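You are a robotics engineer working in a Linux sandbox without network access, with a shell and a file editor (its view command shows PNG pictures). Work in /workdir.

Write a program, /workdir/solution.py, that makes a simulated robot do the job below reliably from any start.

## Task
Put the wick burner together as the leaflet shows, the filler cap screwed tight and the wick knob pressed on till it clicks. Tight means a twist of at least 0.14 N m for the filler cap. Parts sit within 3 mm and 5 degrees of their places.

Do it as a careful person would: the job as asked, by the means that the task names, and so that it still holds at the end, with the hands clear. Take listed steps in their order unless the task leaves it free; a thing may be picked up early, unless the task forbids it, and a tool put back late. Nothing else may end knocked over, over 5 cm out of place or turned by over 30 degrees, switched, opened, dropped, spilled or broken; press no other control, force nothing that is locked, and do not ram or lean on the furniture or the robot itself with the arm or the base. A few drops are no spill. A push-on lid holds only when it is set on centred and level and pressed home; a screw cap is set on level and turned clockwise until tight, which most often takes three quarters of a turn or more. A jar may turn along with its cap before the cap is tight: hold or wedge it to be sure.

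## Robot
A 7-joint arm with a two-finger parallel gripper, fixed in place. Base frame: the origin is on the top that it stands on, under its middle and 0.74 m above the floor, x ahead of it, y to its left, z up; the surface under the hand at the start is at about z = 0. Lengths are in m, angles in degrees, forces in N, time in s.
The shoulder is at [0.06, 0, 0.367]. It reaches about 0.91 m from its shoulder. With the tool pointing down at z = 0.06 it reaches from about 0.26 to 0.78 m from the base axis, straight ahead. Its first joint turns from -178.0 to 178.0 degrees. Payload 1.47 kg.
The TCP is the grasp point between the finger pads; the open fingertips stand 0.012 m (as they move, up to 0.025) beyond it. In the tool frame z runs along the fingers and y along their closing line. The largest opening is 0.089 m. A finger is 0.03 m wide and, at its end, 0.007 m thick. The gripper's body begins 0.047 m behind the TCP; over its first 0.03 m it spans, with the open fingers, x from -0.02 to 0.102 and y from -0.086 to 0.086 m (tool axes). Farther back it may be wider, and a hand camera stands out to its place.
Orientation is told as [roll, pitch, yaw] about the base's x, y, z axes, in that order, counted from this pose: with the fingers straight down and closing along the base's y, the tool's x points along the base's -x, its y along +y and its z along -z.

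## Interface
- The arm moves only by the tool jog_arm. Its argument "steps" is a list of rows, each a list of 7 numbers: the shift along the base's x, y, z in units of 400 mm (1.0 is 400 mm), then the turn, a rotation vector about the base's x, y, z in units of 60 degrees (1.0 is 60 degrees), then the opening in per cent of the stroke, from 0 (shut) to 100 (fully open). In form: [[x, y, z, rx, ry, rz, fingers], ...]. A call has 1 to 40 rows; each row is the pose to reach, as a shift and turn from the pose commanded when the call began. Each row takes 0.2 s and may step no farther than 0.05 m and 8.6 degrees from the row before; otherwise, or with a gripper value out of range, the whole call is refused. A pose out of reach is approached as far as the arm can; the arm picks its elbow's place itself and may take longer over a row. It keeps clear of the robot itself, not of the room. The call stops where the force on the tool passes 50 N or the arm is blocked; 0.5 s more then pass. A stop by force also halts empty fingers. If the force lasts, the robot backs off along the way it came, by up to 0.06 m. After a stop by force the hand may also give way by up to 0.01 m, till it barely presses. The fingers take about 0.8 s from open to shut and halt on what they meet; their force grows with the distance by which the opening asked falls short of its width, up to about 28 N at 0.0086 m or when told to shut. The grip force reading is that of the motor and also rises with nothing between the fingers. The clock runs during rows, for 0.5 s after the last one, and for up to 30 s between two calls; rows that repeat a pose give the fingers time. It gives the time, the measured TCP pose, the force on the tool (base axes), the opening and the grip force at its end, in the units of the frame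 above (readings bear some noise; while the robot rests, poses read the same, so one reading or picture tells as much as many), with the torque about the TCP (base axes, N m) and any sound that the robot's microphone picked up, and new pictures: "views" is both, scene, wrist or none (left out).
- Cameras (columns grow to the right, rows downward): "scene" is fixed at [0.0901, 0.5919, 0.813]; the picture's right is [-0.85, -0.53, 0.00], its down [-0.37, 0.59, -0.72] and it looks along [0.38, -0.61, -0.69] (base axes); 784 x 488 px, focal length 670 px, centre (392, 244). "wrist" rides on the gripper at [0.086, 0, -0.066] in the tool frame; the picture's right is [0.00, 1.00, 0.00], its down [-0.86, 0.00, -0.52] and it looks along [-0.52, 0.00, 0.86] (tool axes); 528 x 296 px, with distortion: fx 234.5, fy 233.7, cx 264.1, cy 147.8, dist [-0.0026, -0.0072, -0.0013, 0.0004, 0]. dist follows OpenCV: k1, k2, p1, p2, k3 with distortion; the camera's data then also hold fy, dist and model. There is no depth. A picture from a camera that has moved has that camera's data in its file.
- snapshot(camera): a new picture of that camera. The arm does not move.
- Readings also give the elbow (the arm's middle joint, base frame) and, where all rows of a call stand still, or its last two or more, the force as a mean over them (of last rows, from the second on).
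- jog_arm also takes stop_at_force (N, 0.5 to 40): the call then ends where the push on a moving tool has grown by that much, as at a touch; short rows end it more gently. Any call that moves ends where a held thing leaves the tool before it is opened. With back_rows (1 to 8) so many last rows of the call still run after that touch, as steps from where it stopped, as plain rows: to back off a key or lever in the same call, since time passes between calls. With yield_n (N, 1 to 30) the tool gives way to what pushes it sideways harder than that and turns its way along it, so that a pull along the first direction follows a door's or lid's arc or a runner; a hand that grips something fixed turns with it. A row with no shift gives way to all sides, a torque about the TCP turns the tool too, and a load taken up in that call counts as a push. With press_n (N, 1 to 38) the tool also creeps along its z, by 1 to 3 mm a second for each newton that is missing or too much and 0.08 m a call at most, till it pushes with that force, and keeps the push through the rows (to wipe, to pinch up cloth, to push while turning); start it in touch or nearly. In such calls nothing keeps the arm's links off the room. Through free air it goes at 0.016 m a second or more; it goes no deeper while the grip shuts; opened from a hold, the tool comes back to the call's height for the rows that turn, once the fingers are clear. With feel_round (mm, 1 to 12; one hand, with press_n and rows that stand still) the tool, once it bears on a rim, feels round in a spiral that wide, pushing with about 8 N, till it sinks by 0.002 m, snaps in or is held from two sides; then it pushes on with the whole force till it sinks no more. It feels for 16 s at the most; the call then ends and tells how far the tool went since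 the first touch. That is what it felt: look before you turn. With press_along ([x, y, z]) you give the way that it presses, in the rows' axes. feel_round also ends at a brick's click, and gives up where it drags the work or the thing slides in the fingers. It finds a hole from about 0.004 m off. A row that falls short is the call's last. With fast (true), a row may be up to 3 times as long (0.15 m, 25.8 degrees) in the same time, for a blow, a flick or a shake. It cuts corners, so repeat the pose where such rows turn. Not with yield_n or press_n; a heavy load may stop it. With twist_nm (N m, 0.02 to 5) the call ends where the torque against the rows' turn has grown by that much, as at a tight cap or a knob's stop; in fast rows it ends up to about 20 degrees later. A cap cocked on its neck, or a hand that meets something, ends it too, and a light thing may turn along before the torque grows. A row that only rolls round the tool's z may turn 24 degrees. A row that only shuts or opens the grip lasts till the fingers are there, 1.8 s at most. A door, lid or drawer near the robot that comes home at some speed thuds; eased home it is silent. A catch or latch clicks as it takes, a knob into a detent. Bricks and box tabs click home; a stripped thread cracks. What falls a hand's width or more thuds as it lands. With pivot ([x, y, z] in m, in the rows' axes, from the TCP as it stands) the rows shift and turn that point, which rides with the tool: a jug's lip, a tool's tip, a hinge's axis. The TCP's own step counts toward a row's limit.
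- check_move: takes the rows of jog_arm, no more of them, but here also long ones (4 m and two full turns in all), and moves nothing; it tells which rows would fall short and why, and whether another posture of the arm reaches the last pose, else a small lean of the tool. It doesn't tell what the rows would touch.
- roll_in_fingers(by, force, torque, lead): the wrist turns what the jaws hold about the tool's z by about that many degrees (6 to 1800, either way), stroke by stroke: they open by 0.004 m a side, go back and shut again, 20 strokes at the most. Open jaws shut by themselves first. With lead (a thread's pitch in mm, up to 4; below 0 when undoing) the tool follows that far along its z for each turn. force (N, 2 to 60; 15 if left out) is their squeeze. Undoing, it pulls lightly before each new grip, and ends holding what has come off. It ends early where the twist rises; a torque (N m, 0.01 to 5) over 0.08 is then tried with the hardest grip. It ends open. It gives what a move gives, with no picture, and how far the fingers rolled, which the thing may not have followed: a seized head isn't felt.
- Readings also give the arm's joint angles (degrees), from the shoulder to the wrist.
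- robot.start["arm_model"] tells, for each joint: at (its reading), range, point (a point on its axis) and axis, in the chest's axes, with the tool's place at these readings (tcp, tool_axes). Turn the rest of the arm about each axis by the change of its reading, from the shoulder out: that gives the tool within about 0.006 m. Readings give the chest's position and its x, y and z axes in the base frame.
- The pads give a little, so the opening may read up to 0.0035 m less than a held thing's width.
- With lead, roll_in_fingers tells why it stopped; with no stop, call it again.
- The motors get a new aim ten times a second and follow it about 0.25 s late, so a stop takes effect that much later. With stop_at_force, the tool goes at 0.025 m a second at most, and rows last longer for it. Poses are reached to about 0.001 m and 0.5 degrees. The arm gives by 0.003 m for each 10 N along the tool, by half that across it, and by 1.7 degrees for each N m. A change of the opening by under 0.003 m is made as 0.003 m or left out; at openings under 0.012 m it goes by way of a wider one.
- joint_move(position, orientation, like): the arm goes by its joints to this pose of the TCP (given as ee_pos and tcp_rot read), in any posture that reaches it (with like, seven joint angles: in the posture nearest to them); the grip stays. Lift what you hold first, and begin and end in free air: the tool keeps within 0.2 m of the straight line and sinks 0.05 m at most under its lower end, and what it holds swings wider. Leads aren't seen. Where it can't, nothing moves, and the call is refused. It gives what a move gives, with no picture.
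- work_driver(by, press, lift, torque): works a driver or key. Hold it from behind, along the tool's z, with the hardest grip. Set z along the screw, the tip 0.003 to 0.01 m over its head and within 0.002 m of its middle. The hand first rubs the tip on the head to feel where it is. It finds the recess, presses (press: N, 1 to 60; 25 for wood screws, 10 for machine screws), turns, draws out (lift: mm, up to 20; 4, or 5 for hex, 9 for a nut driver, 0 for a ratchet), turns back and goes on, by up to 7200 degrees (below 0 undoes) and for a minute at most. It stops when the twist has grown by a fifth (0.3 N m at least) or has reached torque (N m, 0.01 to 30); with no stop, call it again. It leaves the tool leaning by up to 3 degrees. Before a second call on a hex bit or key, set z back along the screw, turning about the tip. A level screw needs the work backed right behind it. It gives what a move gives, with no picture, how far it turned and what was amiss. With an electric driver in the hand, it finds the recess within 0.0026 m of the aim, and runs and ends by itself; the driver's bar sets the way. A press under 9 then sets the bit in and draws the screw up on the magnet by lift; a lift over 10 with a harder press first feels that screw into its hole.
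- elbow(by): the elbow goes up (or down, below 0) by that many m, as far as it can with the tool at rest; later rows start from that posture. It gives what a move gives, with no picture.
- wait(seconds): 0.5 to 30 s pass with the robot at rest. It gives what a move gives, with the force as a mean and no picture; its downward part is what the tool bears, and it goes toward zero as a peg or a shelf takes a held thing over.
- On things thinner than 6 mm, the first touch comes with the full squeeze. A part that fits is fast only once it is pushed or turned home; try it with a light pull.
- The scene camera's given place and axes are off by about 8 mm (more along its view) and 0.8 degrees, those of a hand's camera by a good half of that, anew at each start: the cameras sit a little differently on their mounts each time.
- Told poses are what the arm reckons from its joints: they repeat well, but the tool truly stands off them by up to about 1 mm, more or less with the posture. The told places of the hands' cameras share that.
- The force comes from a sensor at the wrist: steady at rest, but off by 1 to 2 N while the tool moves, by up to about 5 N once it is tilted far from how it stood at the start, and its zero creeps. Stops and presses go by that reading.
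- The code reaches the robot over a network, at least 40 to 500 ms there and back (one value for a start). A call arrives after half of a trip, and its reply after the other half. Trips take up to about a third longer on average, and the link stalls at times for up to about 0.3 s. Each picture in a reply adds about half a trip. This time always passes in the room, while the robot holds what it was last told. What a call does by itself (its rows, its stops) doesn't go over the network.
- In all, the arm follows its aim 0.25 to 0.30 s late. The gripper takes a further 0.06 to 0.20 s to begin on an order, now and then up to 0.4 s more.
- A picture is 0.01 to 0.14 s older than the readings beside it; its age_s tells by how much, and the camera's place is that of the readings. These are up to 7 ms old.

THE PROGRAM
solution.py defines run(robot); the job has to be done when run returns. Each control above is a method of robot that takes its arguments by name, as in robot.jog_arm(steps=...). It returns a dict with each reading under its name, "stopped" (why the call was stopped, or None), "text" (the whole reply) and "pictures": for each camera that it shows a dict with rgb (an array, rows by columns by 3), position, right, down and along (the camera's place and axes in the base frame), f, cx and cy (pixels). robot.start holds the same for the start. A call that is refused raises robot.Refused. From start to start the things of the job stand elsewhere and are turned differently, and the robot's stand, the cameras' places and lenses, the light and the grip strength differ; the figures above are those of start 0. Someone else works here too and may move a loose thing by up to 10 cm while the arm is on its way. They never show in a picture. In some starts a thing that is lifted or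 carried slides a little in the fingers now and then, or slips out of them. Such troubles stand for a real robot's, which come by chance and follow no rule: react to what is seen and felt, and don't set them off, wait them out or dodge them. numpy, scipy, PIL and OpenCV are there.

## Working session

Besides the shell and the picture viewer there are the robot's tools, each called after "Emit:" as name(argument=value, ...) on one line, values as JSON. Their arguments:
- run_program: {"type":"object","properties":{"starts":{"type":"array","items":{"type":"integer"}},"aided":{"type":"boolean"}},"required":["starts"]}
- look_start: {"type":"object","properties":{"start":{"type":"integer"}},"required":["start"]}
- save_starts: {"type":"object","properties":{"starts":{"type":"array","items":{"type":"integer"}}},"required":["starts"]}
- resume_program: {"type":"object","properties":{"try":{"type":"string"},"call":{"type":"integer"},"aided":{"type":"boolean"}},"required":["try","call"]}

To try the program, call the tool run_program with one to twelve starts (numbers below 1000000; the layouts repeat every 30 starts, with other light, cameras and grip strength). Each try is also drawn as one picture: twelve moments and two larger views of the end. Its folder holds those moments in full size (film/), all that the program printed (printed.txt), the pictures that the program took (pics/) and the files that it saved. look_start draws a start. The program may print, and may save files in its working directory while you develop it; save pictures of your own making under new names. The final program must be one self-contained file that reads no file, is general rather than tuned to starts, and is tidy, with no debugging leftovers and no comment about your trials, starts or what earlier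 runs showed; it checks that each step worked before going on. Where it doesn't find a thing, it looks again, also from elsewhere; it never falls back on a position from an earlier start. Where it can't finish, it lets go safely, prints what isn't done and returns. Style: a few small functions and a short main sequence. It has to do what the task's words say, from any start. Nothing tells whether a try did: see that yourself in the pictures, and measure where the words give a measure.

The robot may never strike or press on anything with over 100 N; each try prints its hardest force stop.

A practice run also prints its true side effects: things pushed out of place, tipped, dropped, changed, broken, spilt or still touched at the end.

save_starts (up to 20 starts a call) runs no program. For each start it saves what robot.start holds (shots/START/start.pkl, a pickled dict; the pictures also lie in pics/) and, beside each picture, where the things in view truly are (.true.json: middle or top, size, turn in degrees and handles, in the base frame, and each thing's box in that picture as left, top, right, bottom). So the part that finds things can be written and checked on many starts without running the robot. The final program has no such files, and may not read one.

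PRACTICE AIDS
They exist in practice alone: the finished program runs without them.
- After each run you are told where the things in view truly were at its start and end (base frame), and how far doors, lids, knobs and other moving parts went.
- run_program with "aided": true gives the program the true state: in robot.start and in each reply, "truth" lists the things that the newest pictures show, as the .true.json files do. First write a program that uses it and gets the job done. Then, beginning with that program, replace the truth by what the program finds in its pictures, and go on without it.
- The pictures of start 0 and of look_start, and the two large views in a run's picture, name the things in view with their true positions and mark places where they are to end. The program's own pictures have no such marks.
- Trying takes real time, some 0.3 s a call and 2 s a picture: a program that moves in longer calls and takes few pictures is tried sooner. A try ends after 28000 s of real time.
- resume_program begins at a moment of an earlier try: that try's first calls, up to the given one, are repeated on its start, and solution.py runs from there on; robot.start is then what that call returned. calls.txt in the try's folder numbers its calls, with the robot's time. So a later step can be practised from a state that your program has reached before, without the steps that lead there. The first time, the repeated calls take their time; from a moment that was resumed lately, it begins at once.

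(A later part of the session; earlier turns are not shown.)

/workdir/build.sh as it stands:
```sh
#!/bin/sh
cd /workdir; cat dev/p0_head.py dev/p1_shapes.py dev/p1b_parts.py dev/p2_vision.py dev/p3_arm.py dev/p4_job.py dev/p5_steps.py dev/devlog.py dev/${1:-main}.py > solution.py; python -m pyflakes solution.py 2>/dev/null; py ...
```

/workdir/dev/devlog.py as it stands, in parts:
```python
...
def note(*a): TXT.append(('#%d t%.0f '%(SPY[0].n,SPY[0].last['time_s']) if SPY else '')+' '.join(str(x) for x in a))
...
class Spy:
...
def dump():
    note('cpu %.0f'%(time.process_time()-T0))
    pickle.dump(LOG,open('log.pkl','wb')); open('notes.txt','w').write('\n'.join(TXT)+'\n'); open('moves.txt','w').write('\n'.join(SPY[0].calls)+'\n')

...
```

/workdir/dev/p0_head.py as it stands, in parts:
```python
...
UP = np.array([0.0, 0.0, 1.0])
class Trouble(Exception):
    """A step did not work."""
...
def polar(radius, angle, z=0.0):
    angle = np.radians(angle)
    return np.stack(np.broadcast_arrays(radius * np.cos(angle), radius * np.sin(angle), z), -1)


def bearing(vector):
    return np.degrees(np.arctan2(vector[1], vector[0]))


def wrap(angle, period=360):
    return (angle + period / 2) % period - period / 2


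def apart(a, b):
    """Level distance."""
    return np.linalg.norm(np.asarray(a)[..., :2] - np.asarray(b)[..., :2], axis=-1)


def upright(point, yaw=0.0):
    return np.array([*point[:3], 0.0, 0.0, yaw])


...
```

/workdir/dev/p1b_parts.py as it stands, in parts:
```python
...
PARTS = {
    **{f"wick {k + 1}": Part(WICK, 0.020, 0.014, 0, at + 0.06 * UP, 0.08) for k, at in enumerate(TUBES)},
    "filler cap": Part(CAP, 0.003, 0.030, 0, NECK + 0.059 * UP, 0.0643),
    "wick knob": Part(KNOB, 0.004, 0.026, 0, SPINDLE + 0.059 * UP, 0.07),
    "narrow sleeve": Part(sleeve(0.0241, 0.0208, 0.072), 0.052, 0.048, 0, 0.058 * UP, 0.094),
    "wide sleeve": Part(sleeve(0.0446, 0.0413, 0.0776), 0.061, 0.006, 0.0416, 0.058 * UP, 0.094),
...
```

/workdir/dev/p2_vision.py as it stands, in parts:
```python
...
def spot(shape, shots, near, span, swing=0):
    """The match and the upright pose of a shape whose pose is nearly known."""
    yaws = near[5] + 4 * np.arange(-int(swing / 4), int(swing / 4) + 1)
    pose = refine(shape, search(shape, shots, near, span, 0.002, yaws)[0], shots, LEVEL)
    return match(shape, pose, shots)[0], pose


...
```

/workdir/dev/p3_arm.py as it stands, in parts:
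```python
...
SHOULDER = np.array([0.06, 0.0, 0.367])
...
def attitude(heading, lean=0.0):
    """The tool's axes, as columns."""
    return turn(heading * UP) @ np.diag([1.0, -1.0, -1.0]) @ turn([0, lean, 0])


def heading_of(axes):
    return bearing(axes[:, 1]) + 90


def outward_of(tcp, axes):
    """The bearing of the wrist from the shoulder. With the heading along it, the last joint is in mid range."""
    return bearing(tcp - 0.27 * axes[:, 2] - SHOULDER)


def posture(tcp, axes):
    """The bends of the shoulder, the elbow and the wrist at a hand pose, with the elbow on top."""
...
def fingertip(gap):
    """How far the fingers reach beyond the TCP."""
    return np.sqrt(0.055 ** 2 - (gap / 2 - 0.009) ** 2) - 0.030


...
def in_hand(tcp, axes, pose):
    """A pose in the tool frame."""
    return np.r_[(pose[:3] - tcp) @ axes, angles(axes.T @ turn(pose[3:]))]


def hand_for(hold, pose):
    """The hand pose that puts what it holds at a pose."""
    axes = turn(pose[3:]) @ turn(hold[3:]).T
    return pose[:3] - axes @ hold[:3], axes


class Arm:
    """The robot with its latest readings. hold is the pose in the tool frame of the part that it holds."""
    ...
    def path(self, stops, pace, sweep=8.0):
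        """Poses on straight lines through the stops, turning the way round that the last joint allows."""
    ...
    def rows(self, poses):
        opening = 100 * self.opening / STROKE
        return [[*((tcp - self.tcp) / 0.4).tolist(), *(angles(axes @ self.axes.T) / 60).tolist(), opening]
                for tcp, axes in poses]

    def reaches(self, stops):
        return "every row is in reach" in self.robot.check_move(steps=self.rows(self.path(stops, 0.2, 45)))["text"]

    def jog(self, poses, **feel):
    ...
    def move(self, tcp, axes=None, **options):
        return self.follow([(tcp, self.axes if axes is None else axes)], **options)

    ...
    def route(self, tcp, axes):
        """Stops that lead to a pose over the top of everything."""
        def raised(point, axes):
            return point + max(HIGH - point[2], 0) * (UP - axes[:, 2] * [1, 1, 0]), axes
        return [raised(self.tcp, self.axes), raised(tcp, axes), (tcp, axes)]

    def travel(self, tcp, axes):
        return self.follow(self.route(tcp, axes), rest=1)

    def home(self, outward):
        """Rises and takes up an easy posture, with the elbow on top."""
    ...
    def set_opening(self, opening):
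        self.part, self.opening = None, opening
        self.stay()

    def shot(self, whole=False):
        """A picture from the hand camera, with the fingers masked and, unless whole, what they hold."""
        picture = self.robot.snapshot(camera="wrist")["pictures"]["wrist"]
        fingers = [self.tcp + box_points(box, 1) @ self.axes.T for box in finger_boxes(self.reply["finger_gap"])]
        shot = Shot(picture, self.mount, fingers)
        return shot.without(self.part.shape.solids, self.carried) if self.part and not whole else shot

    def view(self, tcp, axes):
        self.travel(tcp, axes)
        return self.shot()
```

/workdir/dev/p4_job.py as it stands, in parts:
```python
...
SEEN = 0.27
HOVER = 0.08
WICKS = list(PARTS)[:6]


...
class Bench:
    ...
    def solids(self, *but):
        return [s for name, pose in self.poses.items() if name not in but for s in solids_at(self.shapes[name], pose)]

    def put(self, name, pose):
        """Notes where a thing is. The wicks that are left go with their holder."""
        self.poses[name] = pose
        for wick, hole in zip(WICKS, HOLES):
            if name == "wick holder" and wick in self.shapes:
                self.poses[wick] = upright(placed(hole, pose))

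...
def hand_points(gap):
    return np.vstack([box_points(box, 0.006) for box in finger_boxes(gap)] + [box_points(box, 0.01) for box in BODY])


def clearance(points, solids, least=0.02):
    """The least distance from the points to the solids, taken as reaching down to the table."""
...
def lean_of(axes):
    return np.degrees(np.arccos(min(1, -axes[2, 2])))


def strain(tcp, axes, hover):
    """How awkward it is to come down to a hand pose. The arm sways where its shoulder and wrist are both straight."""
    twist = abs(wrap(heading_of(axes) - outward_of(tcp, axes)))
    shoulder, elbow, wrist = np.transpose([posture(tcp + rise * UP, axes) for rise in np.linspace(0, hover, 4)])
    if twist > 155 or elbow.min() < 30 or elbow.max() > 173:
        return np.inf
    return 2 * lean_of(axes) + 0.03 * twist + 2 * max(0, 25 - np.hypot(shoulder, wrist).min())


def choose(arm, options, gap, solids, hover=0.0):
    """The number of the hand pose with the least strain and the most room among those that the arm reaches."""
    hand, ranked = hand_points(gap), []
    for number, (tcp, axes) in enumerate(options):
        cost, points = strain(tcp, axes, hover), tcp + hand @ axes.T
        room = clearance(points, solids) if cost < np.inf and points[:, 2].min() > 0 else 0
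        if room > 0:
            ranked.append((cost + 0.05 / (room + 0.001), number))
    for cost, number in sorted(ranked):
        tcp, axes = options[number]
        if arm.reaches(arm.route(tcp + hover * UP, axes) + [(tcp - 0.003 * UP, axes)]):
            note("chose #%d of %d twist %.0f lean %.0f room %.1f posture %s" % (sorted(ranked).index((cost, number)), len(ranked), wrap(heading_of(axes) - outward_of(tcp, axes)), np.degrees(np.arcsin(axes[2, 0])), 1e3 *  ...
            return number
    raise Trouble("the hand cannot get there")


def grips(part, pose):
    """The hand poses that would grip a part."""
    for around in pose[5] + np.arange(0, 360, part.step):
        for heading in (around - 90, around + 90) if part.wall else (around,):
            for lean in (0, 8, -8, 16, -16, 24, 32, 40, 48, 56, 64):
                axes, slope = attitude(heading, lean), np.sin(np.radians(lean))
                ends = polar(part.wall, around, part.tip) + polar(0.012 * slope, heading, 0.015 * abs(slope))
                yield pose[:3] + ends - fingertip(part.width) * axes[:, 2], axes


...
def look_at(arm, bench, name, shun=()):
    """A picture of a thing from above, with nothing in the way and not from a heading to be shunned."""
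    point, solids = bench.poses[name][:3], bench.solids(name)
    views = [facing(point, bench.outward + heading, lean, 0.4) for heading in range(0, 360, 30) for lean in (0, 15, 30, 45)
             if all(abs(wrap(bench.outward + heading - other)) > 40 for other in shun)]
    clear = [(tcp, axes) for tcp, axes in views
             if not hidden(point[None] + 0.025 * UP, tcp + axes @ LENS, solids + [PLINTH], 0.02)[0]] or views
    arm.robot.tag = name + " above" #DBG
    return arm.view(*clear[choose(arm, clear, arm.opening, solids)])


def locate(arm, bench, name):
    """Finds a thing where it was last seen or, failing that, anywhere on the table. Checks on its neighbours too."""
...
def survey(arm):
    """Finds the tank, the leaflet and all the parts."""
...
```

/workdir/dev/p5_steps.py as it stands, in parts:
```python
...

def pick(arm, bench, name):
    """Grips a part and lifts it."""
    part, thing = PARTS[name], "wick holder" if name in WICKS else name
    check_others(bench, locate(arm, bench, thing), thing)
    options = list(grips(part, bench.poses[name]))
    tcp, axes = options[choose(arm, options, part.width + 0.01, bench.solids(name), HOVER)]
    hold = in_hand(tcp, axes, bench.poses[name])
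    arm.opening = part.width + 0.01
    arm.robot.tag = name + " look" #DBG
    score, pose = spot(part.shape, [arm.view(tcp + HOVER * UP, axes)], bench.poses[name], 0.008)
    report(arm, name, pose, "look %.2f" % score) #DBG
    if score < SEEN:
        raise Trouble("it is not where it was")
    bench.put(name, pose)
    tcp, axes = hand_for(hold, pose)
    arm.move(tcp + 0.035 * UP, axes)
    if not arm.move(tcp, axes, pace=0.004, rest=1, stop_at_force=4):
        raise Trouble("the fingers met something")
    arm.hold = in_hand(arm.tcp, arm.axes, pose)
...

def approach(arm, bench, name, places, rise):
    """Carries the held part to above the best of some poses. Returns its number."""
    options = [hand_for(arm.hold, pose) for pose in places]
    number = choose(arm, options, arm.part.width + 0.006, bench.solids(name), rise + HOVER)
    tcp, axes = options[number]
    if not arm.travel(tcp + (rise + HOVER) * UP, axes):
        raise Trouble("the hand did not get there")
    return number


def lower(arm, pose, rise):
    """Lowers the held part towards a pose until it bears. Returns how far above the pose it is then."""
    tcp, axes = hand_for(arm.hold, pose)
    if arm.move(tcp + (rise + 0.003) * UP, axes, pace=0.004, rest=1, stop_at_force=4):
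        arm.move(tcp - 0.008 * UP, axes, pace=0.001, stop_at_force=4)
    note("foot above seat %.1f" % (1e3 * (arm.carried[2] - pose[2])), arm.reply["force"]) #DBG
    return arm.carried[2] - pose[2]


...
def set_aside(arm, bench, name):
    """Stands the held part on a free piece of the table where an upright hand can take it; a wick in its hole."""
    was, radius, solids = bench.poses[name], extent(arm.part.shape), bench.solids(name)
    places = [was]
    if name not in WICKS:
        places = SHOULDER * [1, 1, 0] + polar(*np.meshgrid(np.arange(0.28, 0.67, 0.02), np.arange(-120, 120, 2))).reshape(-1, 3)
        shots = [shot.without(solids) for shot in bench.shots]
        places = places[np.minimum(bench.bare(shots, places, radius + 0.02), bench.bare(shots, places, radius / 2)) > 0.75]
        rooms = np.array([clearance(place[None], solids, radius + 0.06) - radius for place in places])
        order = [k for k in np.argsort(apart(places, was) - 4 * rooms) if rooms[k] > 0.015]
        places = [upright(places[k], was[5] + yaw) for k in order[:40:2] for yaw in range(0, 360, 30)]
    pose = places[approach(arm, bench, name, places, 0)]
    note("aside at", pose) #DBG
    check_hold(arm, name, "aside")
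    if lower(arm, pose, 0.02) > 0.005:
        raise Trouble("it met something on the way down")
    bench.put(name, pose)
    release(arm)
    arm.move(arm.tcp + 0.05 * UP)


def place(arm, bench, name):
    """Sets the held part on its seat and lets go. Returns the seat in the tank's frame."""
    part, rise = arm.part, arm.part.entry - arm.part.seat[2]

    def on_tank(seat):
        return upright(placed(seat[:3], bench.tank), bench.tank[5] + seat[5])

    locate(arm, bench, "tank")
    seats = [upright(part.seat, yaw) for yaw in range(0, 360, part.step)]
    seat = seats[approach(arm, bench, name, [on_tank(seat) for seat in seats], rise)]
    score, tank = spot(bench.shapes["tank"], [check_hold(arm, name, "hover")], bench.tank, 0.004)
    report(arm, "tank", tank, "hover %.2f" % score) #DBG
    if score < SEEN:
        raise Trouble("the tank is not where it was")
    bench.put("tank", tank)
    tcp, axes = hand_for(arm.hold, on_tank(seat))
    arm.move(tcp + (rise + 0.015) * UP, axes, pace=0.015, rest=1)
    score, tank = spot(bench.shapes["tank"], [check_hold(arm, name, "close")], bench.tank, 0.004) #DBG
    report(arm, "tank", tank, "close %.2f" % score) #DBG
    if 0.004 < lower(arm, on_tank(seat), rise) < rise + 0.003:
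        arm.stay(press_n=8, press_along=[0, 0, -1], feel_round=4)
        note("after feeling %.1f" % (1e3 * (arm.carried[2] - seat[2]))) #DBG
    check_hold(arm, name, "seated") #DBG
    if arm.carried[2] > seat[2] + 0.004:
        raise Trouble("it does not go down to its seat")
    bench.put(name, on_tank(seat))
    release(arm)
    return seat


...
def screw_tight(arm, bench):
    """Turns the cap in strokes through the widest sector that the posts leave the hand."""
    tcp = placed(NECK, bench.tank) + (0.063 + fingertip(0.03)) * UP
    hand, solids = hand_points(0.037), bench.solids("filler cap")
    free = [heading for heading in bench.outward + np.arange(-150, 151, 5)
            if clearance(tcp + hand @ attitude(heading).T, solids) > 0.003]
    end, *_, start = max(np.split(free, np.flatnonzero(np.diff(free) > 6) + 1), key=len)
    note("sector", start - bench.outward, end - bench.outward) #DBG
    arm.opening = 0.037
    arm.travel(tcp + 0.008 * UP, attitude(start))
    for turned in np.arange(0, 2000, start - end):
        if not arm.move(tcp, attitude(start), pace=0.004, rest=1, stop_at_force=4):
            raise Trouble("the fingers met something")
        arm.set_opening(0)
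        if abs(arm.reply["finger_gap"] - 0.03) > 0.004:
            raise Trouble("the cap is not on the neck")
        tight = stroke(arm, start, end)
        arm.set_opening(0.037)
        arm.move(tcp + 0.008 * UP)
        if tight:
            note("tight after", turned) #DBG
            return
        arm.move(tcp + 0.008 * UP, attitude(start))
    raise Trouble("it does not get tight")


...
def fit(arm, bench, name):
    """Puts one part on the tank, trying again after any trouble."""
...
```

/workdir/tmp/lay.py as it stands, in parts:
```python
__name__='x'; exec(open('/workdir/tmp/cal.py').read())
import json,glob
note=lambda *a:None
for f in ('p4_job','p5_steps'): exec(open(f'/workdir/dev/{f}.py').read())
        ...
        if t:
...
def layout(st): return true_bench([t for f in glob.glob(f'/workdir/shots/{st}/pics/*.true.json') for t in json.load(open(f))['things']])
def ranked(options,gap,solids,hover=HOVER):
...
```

```bash
cd /workdir && cat > tmp/l1.py <<'EOF'
exec(open('/workdir/tmp/lay.py').read())
for st in (9,15,17,20,22,23,2,7):
    b=layout(st); n='wick knob'; p=PARTS[n]
    R=ranked(grips(p,b.poses[n]),p.width+.01,b.solids(n,'filler cap',*WICKS))
    print(st,b.poses[n][:2],[r[1:4] for r in R])
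ims=[cv2.resize(cv2.imread(glob.glob(f'/workdir/shots/{st}/pics/*scene.png')[0]),(376,234),interpolation=cv2.INTER_AREA) for st in range(30)]
cv2.imwrite('/workdir/tmp/a.png',np.vstack([np.hstack(ims[k:k+5]) for k in range(0,30,5)]))
EOF
python tmp/l1.py
```

```text
9 [ 0.153 -0.032] []
15 [0.157 0.028] []
17 [ 0.149 -0.036] []
20 [0.159 0.021] [(56, -155, 20), (56, 155, 19)]
22 [0.173 0.024] [(48, 152, 20), (48, 155, 15), (56, 151, 20), (56, 153, 20), (56, 155, 20), (56, -152, 9), (56, -153, 4), (64, 153, 20), (64, -153, 20), (64, 153, 20), (64, 155, 20), (64, -153, 17), (64, -154, 10), (64, -155, 3)]
23 [0.17  0.028] [(48, -153, 20), (56, -152, 20), (56, -153, 20), (56, 152, 17), (48, 153, 1), (64, 153, 20), (64, -153, 20), (64, -154, 20), (64, 154, 20), (64, -154, 20), (64, 154, 16)]
2 [ 0.208 -0.084] [(48, 137, 6), (56, 140, 9), (56, 137, 9), (64, 139, 10), (64, 143, 10), (64, 140, 9), (64, -139, 6), (64, 146, 4)]
7 [ 0.179 -0.107] [(40, 143, 3), (48, 143, 13), (48, 146, 5), (56, 140, 20), (56, 143, 20), (56, 146, 17), (56, 149, 8), (56, -140, 3), (64, 141, 20), (64, 143, 20), (64, 145, 20), (64, 148, 20), (64, 151, 11), (64, -142, 3), (64, 154, 2), (56, 153, 0)]
```

View /workdir/tmp/a.png

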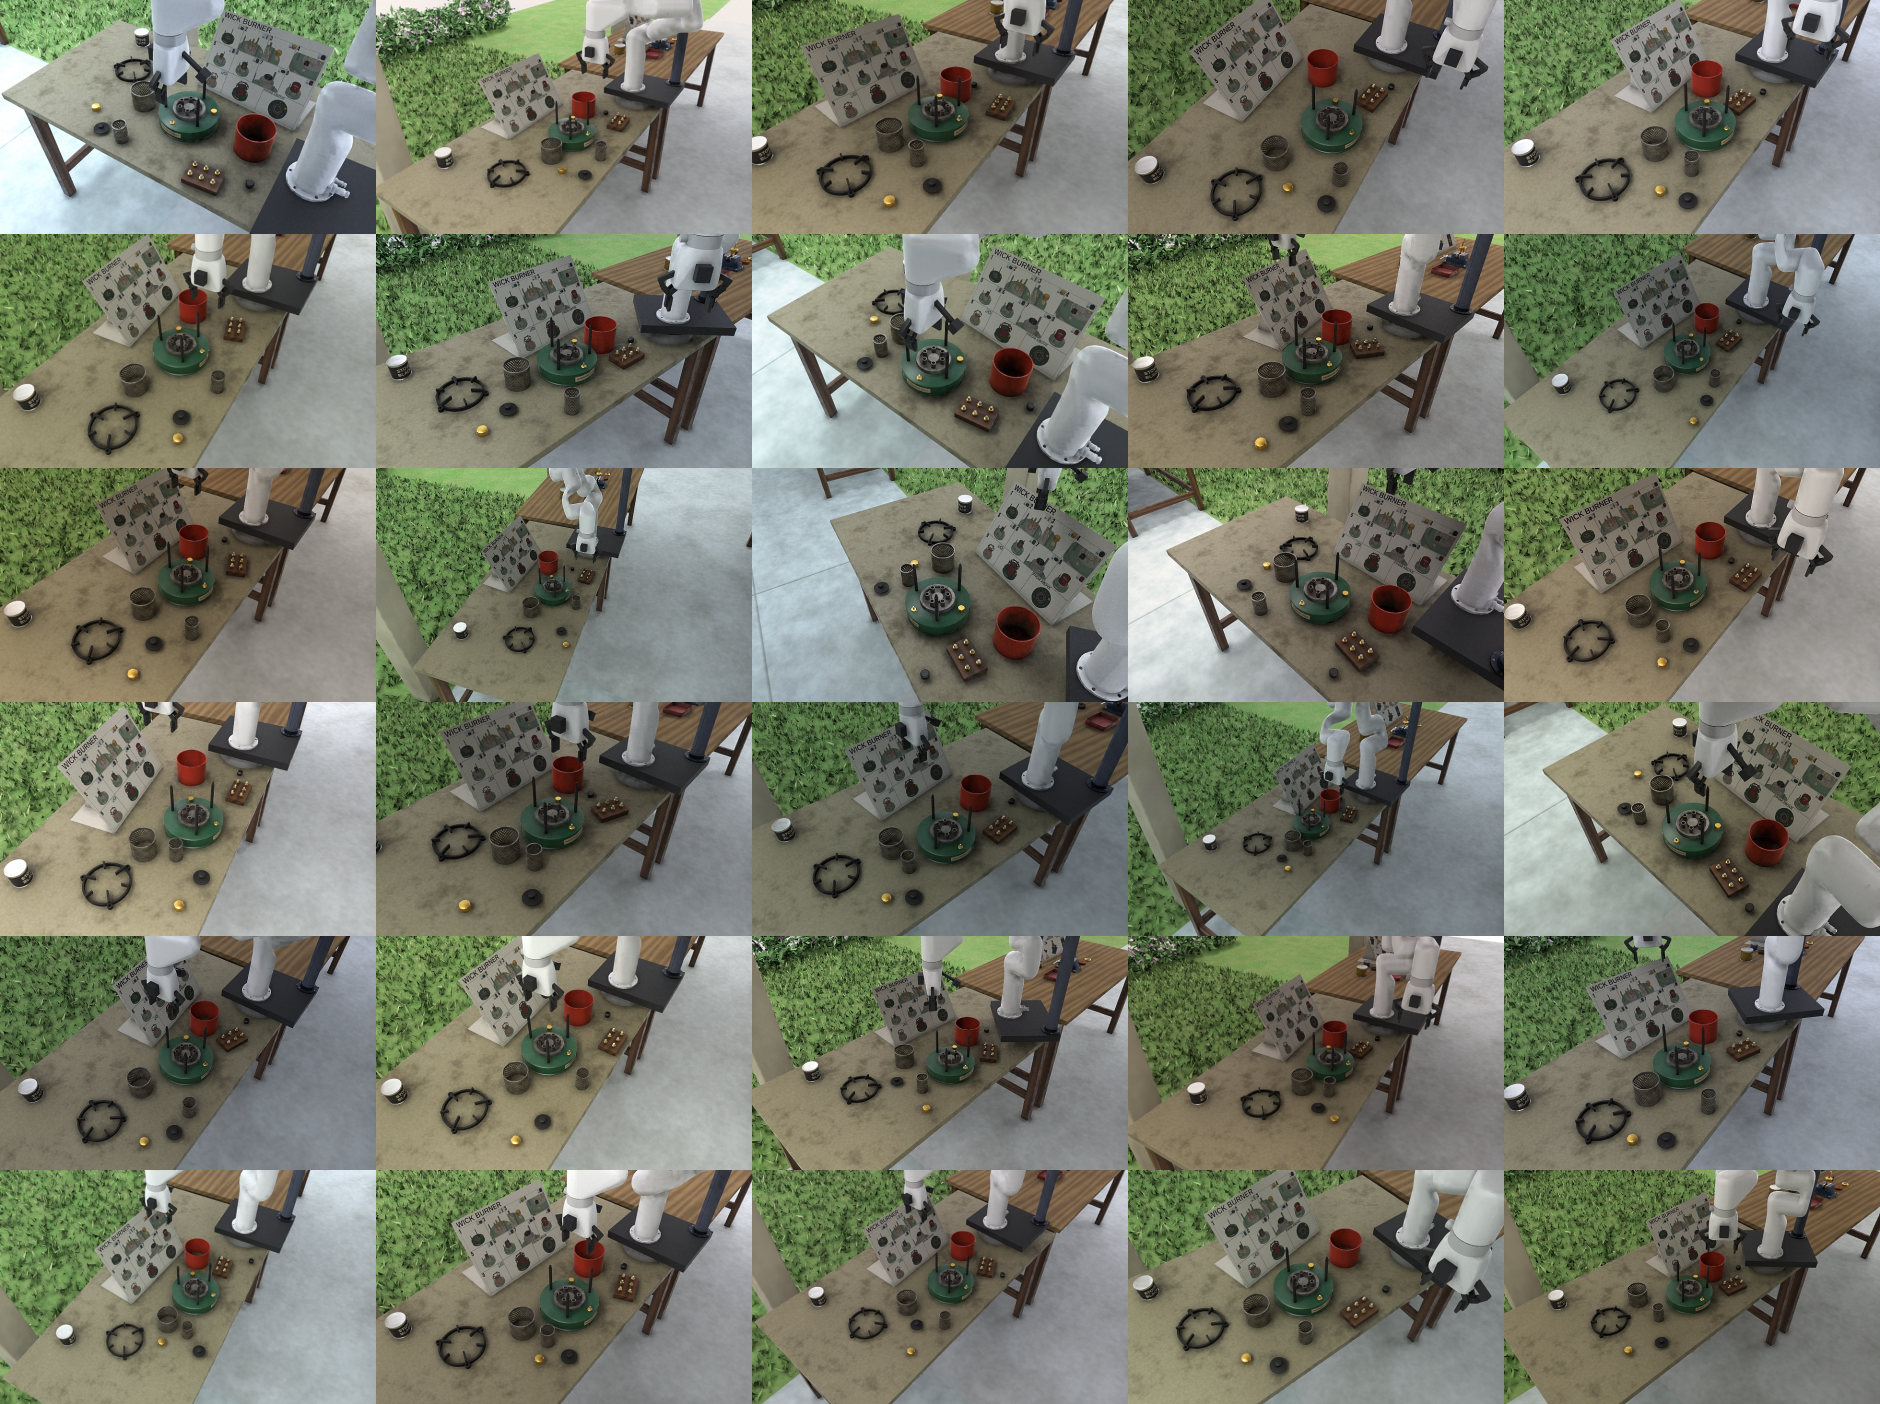

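```bash
cd /workdir && python - <<'EOF'
p='dev/p4_job.py'; s=open(p).read()
s=s.replace('''    if twist > 155 or elbow.min() < 30 or elbow.max() > 173:
        return np.inf
    return 2 * lean_of(axes) + 0.03 * twist + 2 * max(0, 25 - np.hypot(shoulder, wrist).min())
''','''    if twist > 172 or elbow.min() < 30 or elbow.max() > 173:
        return np.inf
    return 2 * lean_of(axes) + 0.03 * twist + max(0, twist - 150) + 2 * max(0, 25 - np.hypot(shoulder, wrist).min())
''')
a=s.index('def choose('); b=s.index('def grips(')
s=s[:a]+'''def approach(arm, options, gap, solids, hover=0.0):
    """Takes the hand to above the pose with the least strain and the most room that it reaches. Returns its number."""
    hand, ranked = hand_points(gap), []
    for number, (tcp, axes) in enumerate(options):
        cost, points = strain(tcp, axes, hover), tcp + hand @ axes.T
        room = clearance(points, solids) if cost < np.inf and points[:, 2].min() > 0 else 0
        if room > 0:
            ranked.append((cost + 0.05 / (room + 0.001), number))
    for cost, number in sorted(ranked)[:25]:
        tcp, axes = options[number]
        if lean_of(axes) > 31:
            arm.home(outward_of(tcp, axes))
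        above = tcp + hover * UP
        if arm.reaches(arm.route(above, axes) + [(tcp - 0.003 * UP, axes)]) and arm.travel(above, axes):
            note("chose #%d of %d twist %.0f lean %.0f room %.1f posture %s" % (sorted(ranked).index((cost, number)), len(ranked), wrap(heading_of(axes) - outward_of(tcp, axes)), np.degrees(np.arcsin(axes[2, 0])), 1e3 * clearance(tcp + hand @ axes.T, solids), np.round(posture(tcp, axes)))) #DBG
            return number
    raise Trouble("the hand cannot get there")


'''+s[b:]
s=s.replace('''    arm.robot.tag = name + " above" #DBG
    return arm.view(*clear[choose(arm, clear, arm.opening, solids)])''','''    arm.robot.tag = name + " above" #DBG
    approach(arm, clear, arm.opening, solids)
    return arm.shot()''')
open(p,'w').write(s)

p='dev/p3_arm.py'; s=open(p).read()
s=s.replace('''        return "every row is in reach" in self.robot.check_move(steps=self.rows(self.path(stops, 0.2, 45)))["text"]
''','''        text = self.robot.check_move(steps=self.rows(self.path(stops, 0.2, 45)))["text"]
        if "every row is in reach" not in text: note("   ?", text[:330].replace("\\n", " ")) #DBG
        return "every row is in reach" in text
''')
open(p,'w').write(s)

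p='dev/p5_steps.py'; s=open(p).read()
s=s.replace('''def pick(arm, bench, name):''','''def draw_near(arm, bench, name):
    """Hooks the shut fingertips into a ring that lies too far off and draws it towards the robot."""
    pose, solids = bench.poses[name], bench.solids(name)
    ways = bearing(SHOULDER - pose[:3]) + np.array([0, 15, -15, 30, -30])
    pulls = polar(apart(pose, SHOULDER) - 0.67, ways)
    pull = max(pulls, key=lambda pull: clearance(np.linspace(pose[:3], pose[:3] + pull, 5), solids, 0.11))
    gap = bearing(pull) + wrap(pose[5] + 30 - bearing(pull), 60)
    hook = pose[:3] + polar(0.045, gap, 0.008)
    options = [(hook - fingertip(0) * axes[:, 2], axes) for axes in (attitude(gap + 180, lean) for lean in LEANS)]
    arm.opening = 0
    tcp, axes = options[approach(arm, options, 0, solids, 0.04)]
    if arm.move(tcp, axes, pace=0.004, stop_at_force=4):
        arm.move(tcp + pull, axes, pace=0.004, stop_at_force=10)
    note("drawn", arm.tcp - tcp, arm.reply["force"]) #DBG
    bench.put(name, pose + upright((arm.tcp - tcp) * [1, 1, 0]))
    arm.move(arm.tcp - 0.008 * pull / np.linalg.norm(pull))
    arm.move(arm.tcp + 0.04 * UP, pace=0.008)


def pick(arm, bench, name):''')
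s=s.replace('''    options = list(grips(part, bench.poses[name]))
    tcp, axes = options[choose(arm, options, part.width + 0.01, bench.solids(name), HOVER)]
    hold = in_hand(tcp, axes, bench.poses[name])
    arm.opening = part.width + 0.01
    arm.robot.tag = name + " look" #DBG
    score, pose = spot(part.shape, [arm.view(tcp + HOVER * UP, axes)], bench.poses[name], 0.008)
''','''    if name == "pan support" and apart(bench.poses[name], SHOULDER) > 0.73:
        draw_near(arm, bench, name)
        locate(arm, bench, name)
    options = list(grips(part, bench.poses[name]))
    arm.opening = part.width + 0.01
    hold = in_hand(*options[approach(arm, options, arm.opening, bench.solids(name), HOVER)], bench.poses[name])
    arm.robot.tag = name + " look" #DBG
    score, pose = spot(part.shape, [arm.shot()], bench.poses[name], 0.008)
''')
a=s.index('def approach('); b=s.index('def lower(')
s=s[:a]+'''def carry(arm, bench, name, places, rise):
    """Carries the held part to above the best of some poses. Returns its number."""
    options = [hand_for(arm.hold, pose) for pose in places]
    return approach(arm, options, arm.part.width + 0.006, bench.solids(name), rise + HOVER)


'''+s[b:]
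s=s.replace("places[approach(arm, bench, name, places, 0)]","places[carry(arm, bench, name, places, 0)]").replace("seats[approach(arm, bench, name,","seats[carry(arm, bench, name,")
s=s.replace('''    arm.travel(tcp + 0.008 * UP, attitude(start))
    for turned in np.arange(0, 2000, start - end):
        if not arm.move(tcp, attitude(start), pace=0.004, rest=1, stop_at_force=4):
            raise Trouble("the fingers met something")
        arm.set_opening(0)''','''    arm.travel(tcp + 0.02 * UP, attitude(start))
    if not arm.move(tcp, attitude(start), pace=0.004, rest=1, stop_at_force=4):
        raise Trouble("the fingers met something")
    for turned in np.arange(0, 2000, start - end):
        arm.set_opening(0)''')
s=s.replace('''        arm.move(tcp + 0.008 * UP)
        if tight:
            note("tight after", turned) #DBG
            return
        arm.move(tcp + 0.008 * UP, attitude(start))''','''        if tight:
            note("tight after", turned) #DBG
            return arm.move(tcp + 0.02 * UP, pace=0.008)
        arm.move(tcp, attitude(start), rest=1)''')
open(p,'w').write(s)
p='dev/p4_job.py'; s=open(p).read()
s=s.replace("for lean in (0, 8, -8, 16, -16, 24, 32, 40, 48, 56, 64):","for lean in LEANS:").replace("HOVER = 0.08\n","HOVER = 0.08\nLEANS = range(-16, 65, 8)\n")
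open(p,'w').write(s)
EOF
cat > dev/e11.py <<'EOF'
def run(robot):
    """truth-based test of the knob's and the support's pick"""
    robot = Spy(robot)
    arm = Arm(robot)
    try:
        bench = survey(arm)
        for name in ("wick knob", "pan support"):
            note("=====", name)
            fit(arm, bench, name)
        arm.home(bench.outward)
    except (Trouble, robot.Refused) as trouble:
        print(f"Not done: ({trouble})")
    finally:
        dump()
EOF
./build.sh e11
```

```text
(no output)
```

Emit:
run_program(starts=[9,15,17,20,32,7], aided=true)

```text
start 9: the program ran to its end; ended at 617 s after 462 calls; force stops 0; side effects: none; picture: runs/021_start9/film.png
truly, at the start (base frame, m): stove tank middle [0.496, -0.108, 0.086], turned 174.0 degrees; stove wick middle [0.339, 0.014, 0.025], turned 174.0 degrees; stove wick middle [0.303, 0.017, 0.025], turned 174.0 degrees; stove wick middle [0.267, 0.021, 0.025], turned 174.0 degrees; stove wick middle [0.335, -0.022, 0.025], turned 174.0 degrees; stove wick middle [0.299, -0.019, 0.025], turned 174.0 degrees; stove wick middle [0.263, -0.015, 0.025], turned 174.0 degrees; narrow burner sleeve middle [0.546, 0.075, 0.036], turned -148.0 degrees; flame spreader middle [0.644, 0.1, 0.012], turned -174.0 degrees; wide burner sleeve middle [0.678, -0.098, 0.039], turned 177.0 degrees; wind shield middle [0.267, -0.157, 0.049], turned 170.0 degrees; pan support middle [0.837, -0.227, 0.013], turned 171.0 degrees; filler cap middle [0.755, 0.113, 0.009], turned -175.0 degrees; wick knob middle [0.153, -0.032, 0.011], turned -176.0 degrees; wick holder middle [0.301, -0.001, 0.011], turned 174.0 degrees
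truly, at the end (base frame, m): stove tank middle [0.496, -0.108, 0.086], turned 174.0 degrees; stove wick middle [0.339, 0.014, 0.025], turned 174.0 degrees; stove wick middle [0.303, 0.017, 0.025], turned 174.0 degrees; stove wick middle [0.267, 0.021, 0.025], turned 174.0 degrees; stove wick middle [0.335, -0.022, 0.025], turned 174.0 degrees; stove wick middle [0.299, -0.019, 0.025], turned 174.0 degrees; stove wick middle [0.263, -0.015, 0.025], turned 174.0 degrees; narrow burner sleeve middle [0.546, 0.075, 0.036], turned -148.0 degrees; flame spreader middle [0.644, 0.1, 0.012], turned -174.0 degrees; wide burner sleeve middle [0.678, -0.098, 0.039], turned 177.0 degrees; wind shield middle [0.267, -0.157, 0.049], turned 170.0 degrees; pan support middle [0.837, -0.227, 0.013], turned 171.0 degrees; filler cap middle [0.755, 0.113, 0.009], turned -175.0 degrees; wick knob middle [0.153, -0.032, 0.011], turned -176.0 degrees; leaflet middle [0.361, -0.38, 0.133], turned 173.0 degrees
wick knob: the hand cannot get there
wick knob: the hand cannot get there
wick knob: the hand cannot get there
wick knob: the hand cannot get there
wick knob: the hand cannot get there
Not done: (the wick knob could not be fitted)

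start 15: the program ran to its end; ended at 674 s after 463 calls; force stops 0; side effects: none; picture: runs/021_start15/film.png
truly, at the start (base frame, m): stove tank middle [0.516, -0.029, 0.086], turned -179.0 degrees; stove wick middle [0.318, 0.085, 0.025], turned -179.0 degrees; stove wick middle [0.282, 0.084, 0.025], turned -179.0 degrees; stove wick middle [0.246, 0.083, 0.025], turned -179.0 degrees; stove wick middle [0.318, 0.049, 0.025], turned -179.0 degrees; stove wick middle [0.282, 0.048, 0.025], turned -179.0 degrees; stove wick middle [0.246, 0.047, 0.025], turned -179.0 degrees; narrow burner sleeve middle [0.665, -0.025, 0.036], turned -179.0 degrees; flame spreader middle [0.709, 0.087, 0.012], turned -169.0 degrees; wide burner sleeve middle [0.691, -0.132, 0.039], turned 179.0 degrees; wind shield middle [0.256, -0.156, 0.049], turned 163.0 degrees; pan support middle [0.853, -0.18, 0.013], turned -169.0 degrees; filler cap middle [0.828, 0.066, 0.009], turned 172.0 degrees; wick knob middle [0.157, 0.028, 0.011], turned -160.0 degrees; leaflet middle [0.466, -0.382, 0.133], turned -176.0 degrees; wick holder middle [0.282, 0.066, 0.011], turned -179.0 degrees
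truly, at the end (base frame, m): stove tank middle [0.516, -0.029, 0.086], turned -179.0 degrees; stove wick middle [0.318, 0.085, 0.025], turned -179.0 degrees; stove wick middle [0.282, 0.084, 0.025], turned -179.0 degrees; stove wick middle [0.246, 0.083, 0.025], turned -179.0 degrees; stove wick middle [0.318, 0.049, 0.025], turned -179.0 degrees; stove wick middle [0.282, 0.048, 0.025], turned -179.0 degrees; stove wick middle [0.246, 0.047, 0.025], turned -179.0 degrees; narrow burner sleeve middle [0.665, -0.025, 0.036], turned -179.0 degrees; flame spreader middle [0.709, 0.087, 0.012], turned -169.0 degrees; wide burner sleeve middle [0.691, -0.132, 0.039], turned 179.0 degrees; wind shield middle [0.256, -0.156, 0.049], turned 163.0 degrees; pan support middle [0.853, -0.18, 0.013], turned -169.0 degrees; filler cap middle [0.828, 0.066, 0.009], turned 172.0 degrees; wick knob middle [0.157, 0.028, 0.011], turned -160.0 degrees
wick knob: the hand cannot get there
wick knob: the hand cannot get there
wick knob: the hand cannot get there
wick knob: the hand cannot get there
wick knob: the hand cannot get there
Not done: (the wick knob could not be fitted)

start 17: the program ran to its end; ended at 711 s after 463 calls; force stops 0; side effects: none; picture: runs/021_start17/film.png
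truly, at the start (base frame, m): stove tank middle [0.494, -0.041, 0.086], turned 177.0 degrees; stove wick middle [0.336, 0.069, 0.025], turned -175.0 degrees; stove wick middle [0.3, 0.066, 0.025], turned -175.0 degrees; stove wick middle [0.264, 0.063, 0.025], turned -175.0 degrees; stove wick middle [0.339, 0.033, 0.025], turned -175.0 degrees; stove wick middle [0.303, 0.03, 0.025], turned -175.0 degrees; stove wick middle [0.267, 0.027, 0.025], turned -175.0 degrees; narrow burner sleeve middle [0.668, -0.024, 0.036], turned 168.0 degrees; flame spreader middle [0.722, 0.081, 0.012], turned 174.0 degrees; wide burner sleeve middle [0.67, -0.126, 0.039], turned -177.0 degrees; wind shield middle [0.265, -0.136, 0.049], turned 158.0 degrees; pan support middle [0.88, -0.158, 0.013], turned -149.0 degrees; filler cap middle [0.792, 0.033, 0.009], turned 153.0 degrees; wick knob middle [0.149, -0.036, 0.011], turned -177.0 degrees; leaflet middle [0.438, -0.402, 0.133], turned -171.0 degrees; wick holder middle [0.301, 0.048, 0.011], turned -175.0 degrees
truly, at the end (base frame, m): stove tank middle [0.494, -0.041, 0.086], turned 177.0 degrees; stove wick middle [0.336, 0.069, 0.025], turned -175.0 degrees; stove wick middle [0.3, 0.066, 0.025], turned -175.0 degrees; stove wick middle [0.264, 0.063, 0.025], turned -175.0 degrees; stove wick middle [0.339, 0.033, 0.025], turned -175.0 degrees; stove wick middle [0.303, 0.03, 0.025], turned -175.0 degrees; stove wick middle [0.267, 0.027, 0.025], turned -175.0 degrees; narrow burner sleeve middle [0.668, -0.024, 0.036], turned 168.0 degrees; flame spreader middle [0.722, 0.081, 0.012], turned 174.0 degrees; wide burner sleeve middle [0.67, -0.126, 0.039], turned -177.0 degrees; wind shield middle [0.265, -0.136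, 0.049], turned 158.0 degrees; pan support middle [0.88, -0.158, 0.013], turned -149.0 degrees; filler cap middle [0.792, 0.033, 0.009], turned 153.0 degrees; wick knob middle [0.149, -0.036, 0.011], turned -177.0 degrees
wick knob: the hand cannot get there
wick knob: the hand cannot get there
wick knob: the hand cannot get there
wick knob: the hand cannot get there
wick knob: the hand cannot get there
Not done: (the wick knob could not be fitted)

start 20: the program ran to its end; ended at 645 s after 463 calls; force stops 0; side effects: none; picture: runs/021_start20/film.png
truly, at the start (base frame, m): stove tank middle [0.502, -0.063, 0.086], turned -175.0 degrees; stove wick middle [0.332, 0.03, 0.025], turned 160.0 degrees; stove wick middle [0.298, 0.043, 0.025], turned 160.0 degrees; stove wick middle [0.264, 0.055, 0.025], turned 160.0 degrees; stove wick middle [0.32, -0.004, 0.025], turned 160.0 degrees; stove wick middle [0.286, 0.009, 0.025], turned 160.0 degrees; stove wick middle [0.252, 0.021, 0.025], turned 160.0 degrees; narrow burner sleeve middle [0.67, 0.073, 0.036], turned -178.0 degrees; flame spreader middle [0.765, 0.078, 0.012], turned -158.0 degrees; wide burner sleeve middle [0.696, -0.131, 0.039], turned 162.0 degrees; wind shield middle [0.291, -0.12, 0.049], turned 168.0 degrees; pan support middle [0.877, -0.164, 0.013], turned 159.0 degrees; filler cap middle [0.85, 0.019, 0.009], turned 161.0 degrees; wick knob middle [0.159, 0.021, 0.011], turned 157.0 degrees; leaflet middle [0.318, -0.337, 0.133], turned -175.0 degrees; wick holder middle [0.292, 0.026, 0.011], turned 160.0 degrees
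truly, at the end (base frame, m): stove tank middle [0.502, -0.063, 0.086], turned -175.0 degrees; stove wick middle [0.332, 0.03, 0.025], turned 160.0 degrees; stove wick middle [0.298, 0.043, 0.025], turned 160.0 degrees; stove wick middle [0.264, 0.055, 0.025], turned 160.0 degrees; stove wick middle [0.32, -0.004, 0.025], turned 160.0 degrees; stove wick middle [0.286, 0.009, 0.025], turned 160.0 degrees; stove wick middle [0.252, 0.021, 0.025], turned 160.0 degrees; narrow burner sleeve middle [0.67, 0.073, 0.036], turned -178.0 degrees; flame spreader middle [0.765, 0.078, 0.012], turned -158.0 degrees; wide burner sleeve middle [0.696, -0.131, 0.039], turned 162.0 degrees; wind shield middle [0.291, -0.12, 0.049], turned 168.0 degrees; pan support middle [0.877, -0.164, 0.013], turned 159.0 degrees; filler cap middle [0.85, 0.019, 0.009], turned 161.0 degrees; wick knob middle [0.159, 0.021, 0.011], turned 157.0 degrees; leaflet middle [0.318, -0.337, 0.133], turned -175.0 degrees
wick knob: the hand cannot get there
wick knob: the hand cannot get there
wick knob: the hand cannot get there
wick knob: the hand cannot get there
wick knob: the hand cannot get there
Not done: (the wick knob could not be fitted)

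start 32: the program ran to its end; ended at 551 s after 599 calls; force stops 0; side effects: ws knob is still touched; picture: runs/021_start32/film.png
truly, at the start (base frame, m): stove tank middle [0.494, -0.067, 0.086], turned -179.0 degrees; stove wick middle [0.332, 0.104, 0.025], turned -174.0 degrees; stove wick middle [0.296, 0.1, 0.025], turned -174.0 degrees; stove wick middle [0.26, 0.097, 0.025], turned -174.0 degrees; stove wick middle [0.335, 0.068, 0.025], turned -174.0 degrees; stove wick middle [0.3, 0.064, 0.025], turned -174.0 degrees; stove wick middle [0.264, 0.061, 0.025], turned -174.0 degrees; narrow burner sleeve middle [0.688, -0.011, 0.036], turned -160.0 degrees; flame spreader middle [0.745, 0.086, 0.012], turned -161.0 degrees; wide burner sleeve middle [0.669, -0.136, 0.039], turned 175.0 degrees; wind shield middle [0.305, -0.114, 0.049], turned -177.0 degrees; pan support middle [0.854, -0.159, 0.013], turned -152.0 degrees; filler cap middle [0.856, 0.023, 0.009], turned -178.0 degrees; wick knob middle [0.208, -0.084, 0.011], turned -171.0 degrees; leaflet middle [0.485, -0.395, 0.133], turned 170.0 degrees
truly, at the end (base frame, m): stove tank middle [0.494, -0.067, 0.086], turned -179.0 degrees; stove wick middle [0.332, 0.104, 0.025], turned -174.0 degrees; stove wick middle [0.296, 0.1, 0.025], turned -174.0 degrees; stove wick middle [0.26, 0.097, 0.025], turned -174.0 degrees; stove wick middle [0.335, 0.068, 0.025], turned -174.0 degrees; stove wick middle [0.3, 0.064, 0.025], turned -174.0 degrees; stove wick middle [0.264, 0.061, 0.025], turned -174.0 degrees; narrow burner sleeve middle [0.688, -0.011, 0.036], turned -160.0 degrees; flame spreader middle [0.745, 0.086, 0.012], turned -161.0 degrees; wide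 burner sleeve middle [0.669, -0.136, 0.039], turned 175.0 degrees; wind shield middle [0.305, -0.114, 0.049], turned -177.0 degrees; pan support middle [0.854, -0.159, 0.013], turned -152.0 degrees; filler cap middle [0.856, 0.023, 0.009], turned -178.0 degrees; wick knob middle [0.218, 0.075, 0.344], turned -171.0 degrees; wick holder middle [0.298, 0.082, 0.011], turned -174.0 degrees
wick knob: the hand cannot get there
wick knob: the hand cannot get there
wick knob: the hand cannot get there
wick knob: the hand cannot get there
wick knob: the hand cannot get there
Not done: (the wick knob could not be fitted)

start 7: the program ran to its end; ended at 432 s after 245 calls; force stops 0; side effects: ws knob is still touched; picture: runs/021_start7/film.png
truly, at the start (base frame, m): stove tank middle [0.507, -0.041, 0.086], turned -172.0 degrees; stove wick middle [0.33, 0.038, 0.025], turned -170.0 degrees; stove wick middle [0.294, 0.032, 0.025], turned -170.0 degrees; stove wick middle [0.259, 0.026, 0.025], turned -170.0 degrees; stove wick middle [0.336, 0.002, 0.025], turned -170.0 degrees; stove wick middle [0.3, -0.004, 0.025], turned -170.0 degrees; stove wick middle [0.265, -0.01, 0.025], turned -170.0 degrees; narrow burner sleeve middle [0.701, 0.009, 0.036], turned -175.0 degrees; flame spreader middle [0.708, 0.084, 0.012], turned -175.0 degrees; wide burner sleeve middle [0.697, -0.1, 0.039], turned -173.0 degrees; wind shield middle [0.286, -0.158, 0.049], turned -173.0 degrees; pan support middle [0.864, -0.231, 0.013], turned -165.0 degrees; filler cap middle [0.841, -0.091, 0.009], turned -141.0 degrees; wick knob middle [0.179, -0.107, 0.011], turned 158.0 degrees; wick holder middle [0.297, 0.014, 0.011], turned -170.0 degrees
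truly, at the end (base frame, m): stove tank middle [0.507, -0.041, 0.086], turned -172.0 degrees; stove wick middle [0.33, 0.038, 0.025], turned -170.0 degrees; stove wick middle [0.294, 0.032, 0.025], turned -170.0 degrees; stove wick middle [0.336, 0.002, 0.025], turned -170.0 degrees; stove wick middle [0.3, -0.004, 0.025], turned -170.0 degrees; narrow burner sleeve middle [0.701, 0.009, 0.036], turned -175.0 degrees; flame spreader middle [0.708, 0.084, 0.012], turned -175.0 degrees; wide burner sleeve middle [0.697, -0.1, 0.039], turned -173.0 degrees; wind shield middle [0.286, -0.158, 0.049], turned -173.0 degrees; pan support middle [0.864, -0.231, 0.013], turned -165.0 degrees; filler cap middle [0.841, -0.091, 0.009], turned -141.0 degrees; wick knob middle [0.398, 0.124, 0.116], turned -111.0 degrees; wick holder middle [0.297, 0.014, 0.011], turned -170.0 degrees
wick knob: it met something on the way down
wick knob: it met something on the way down
wick knob: it met something on the way down
wick knob: it met something on the way down
wick knob: it met something on the way down
Not done: (the wick knob could not be fitted)
```

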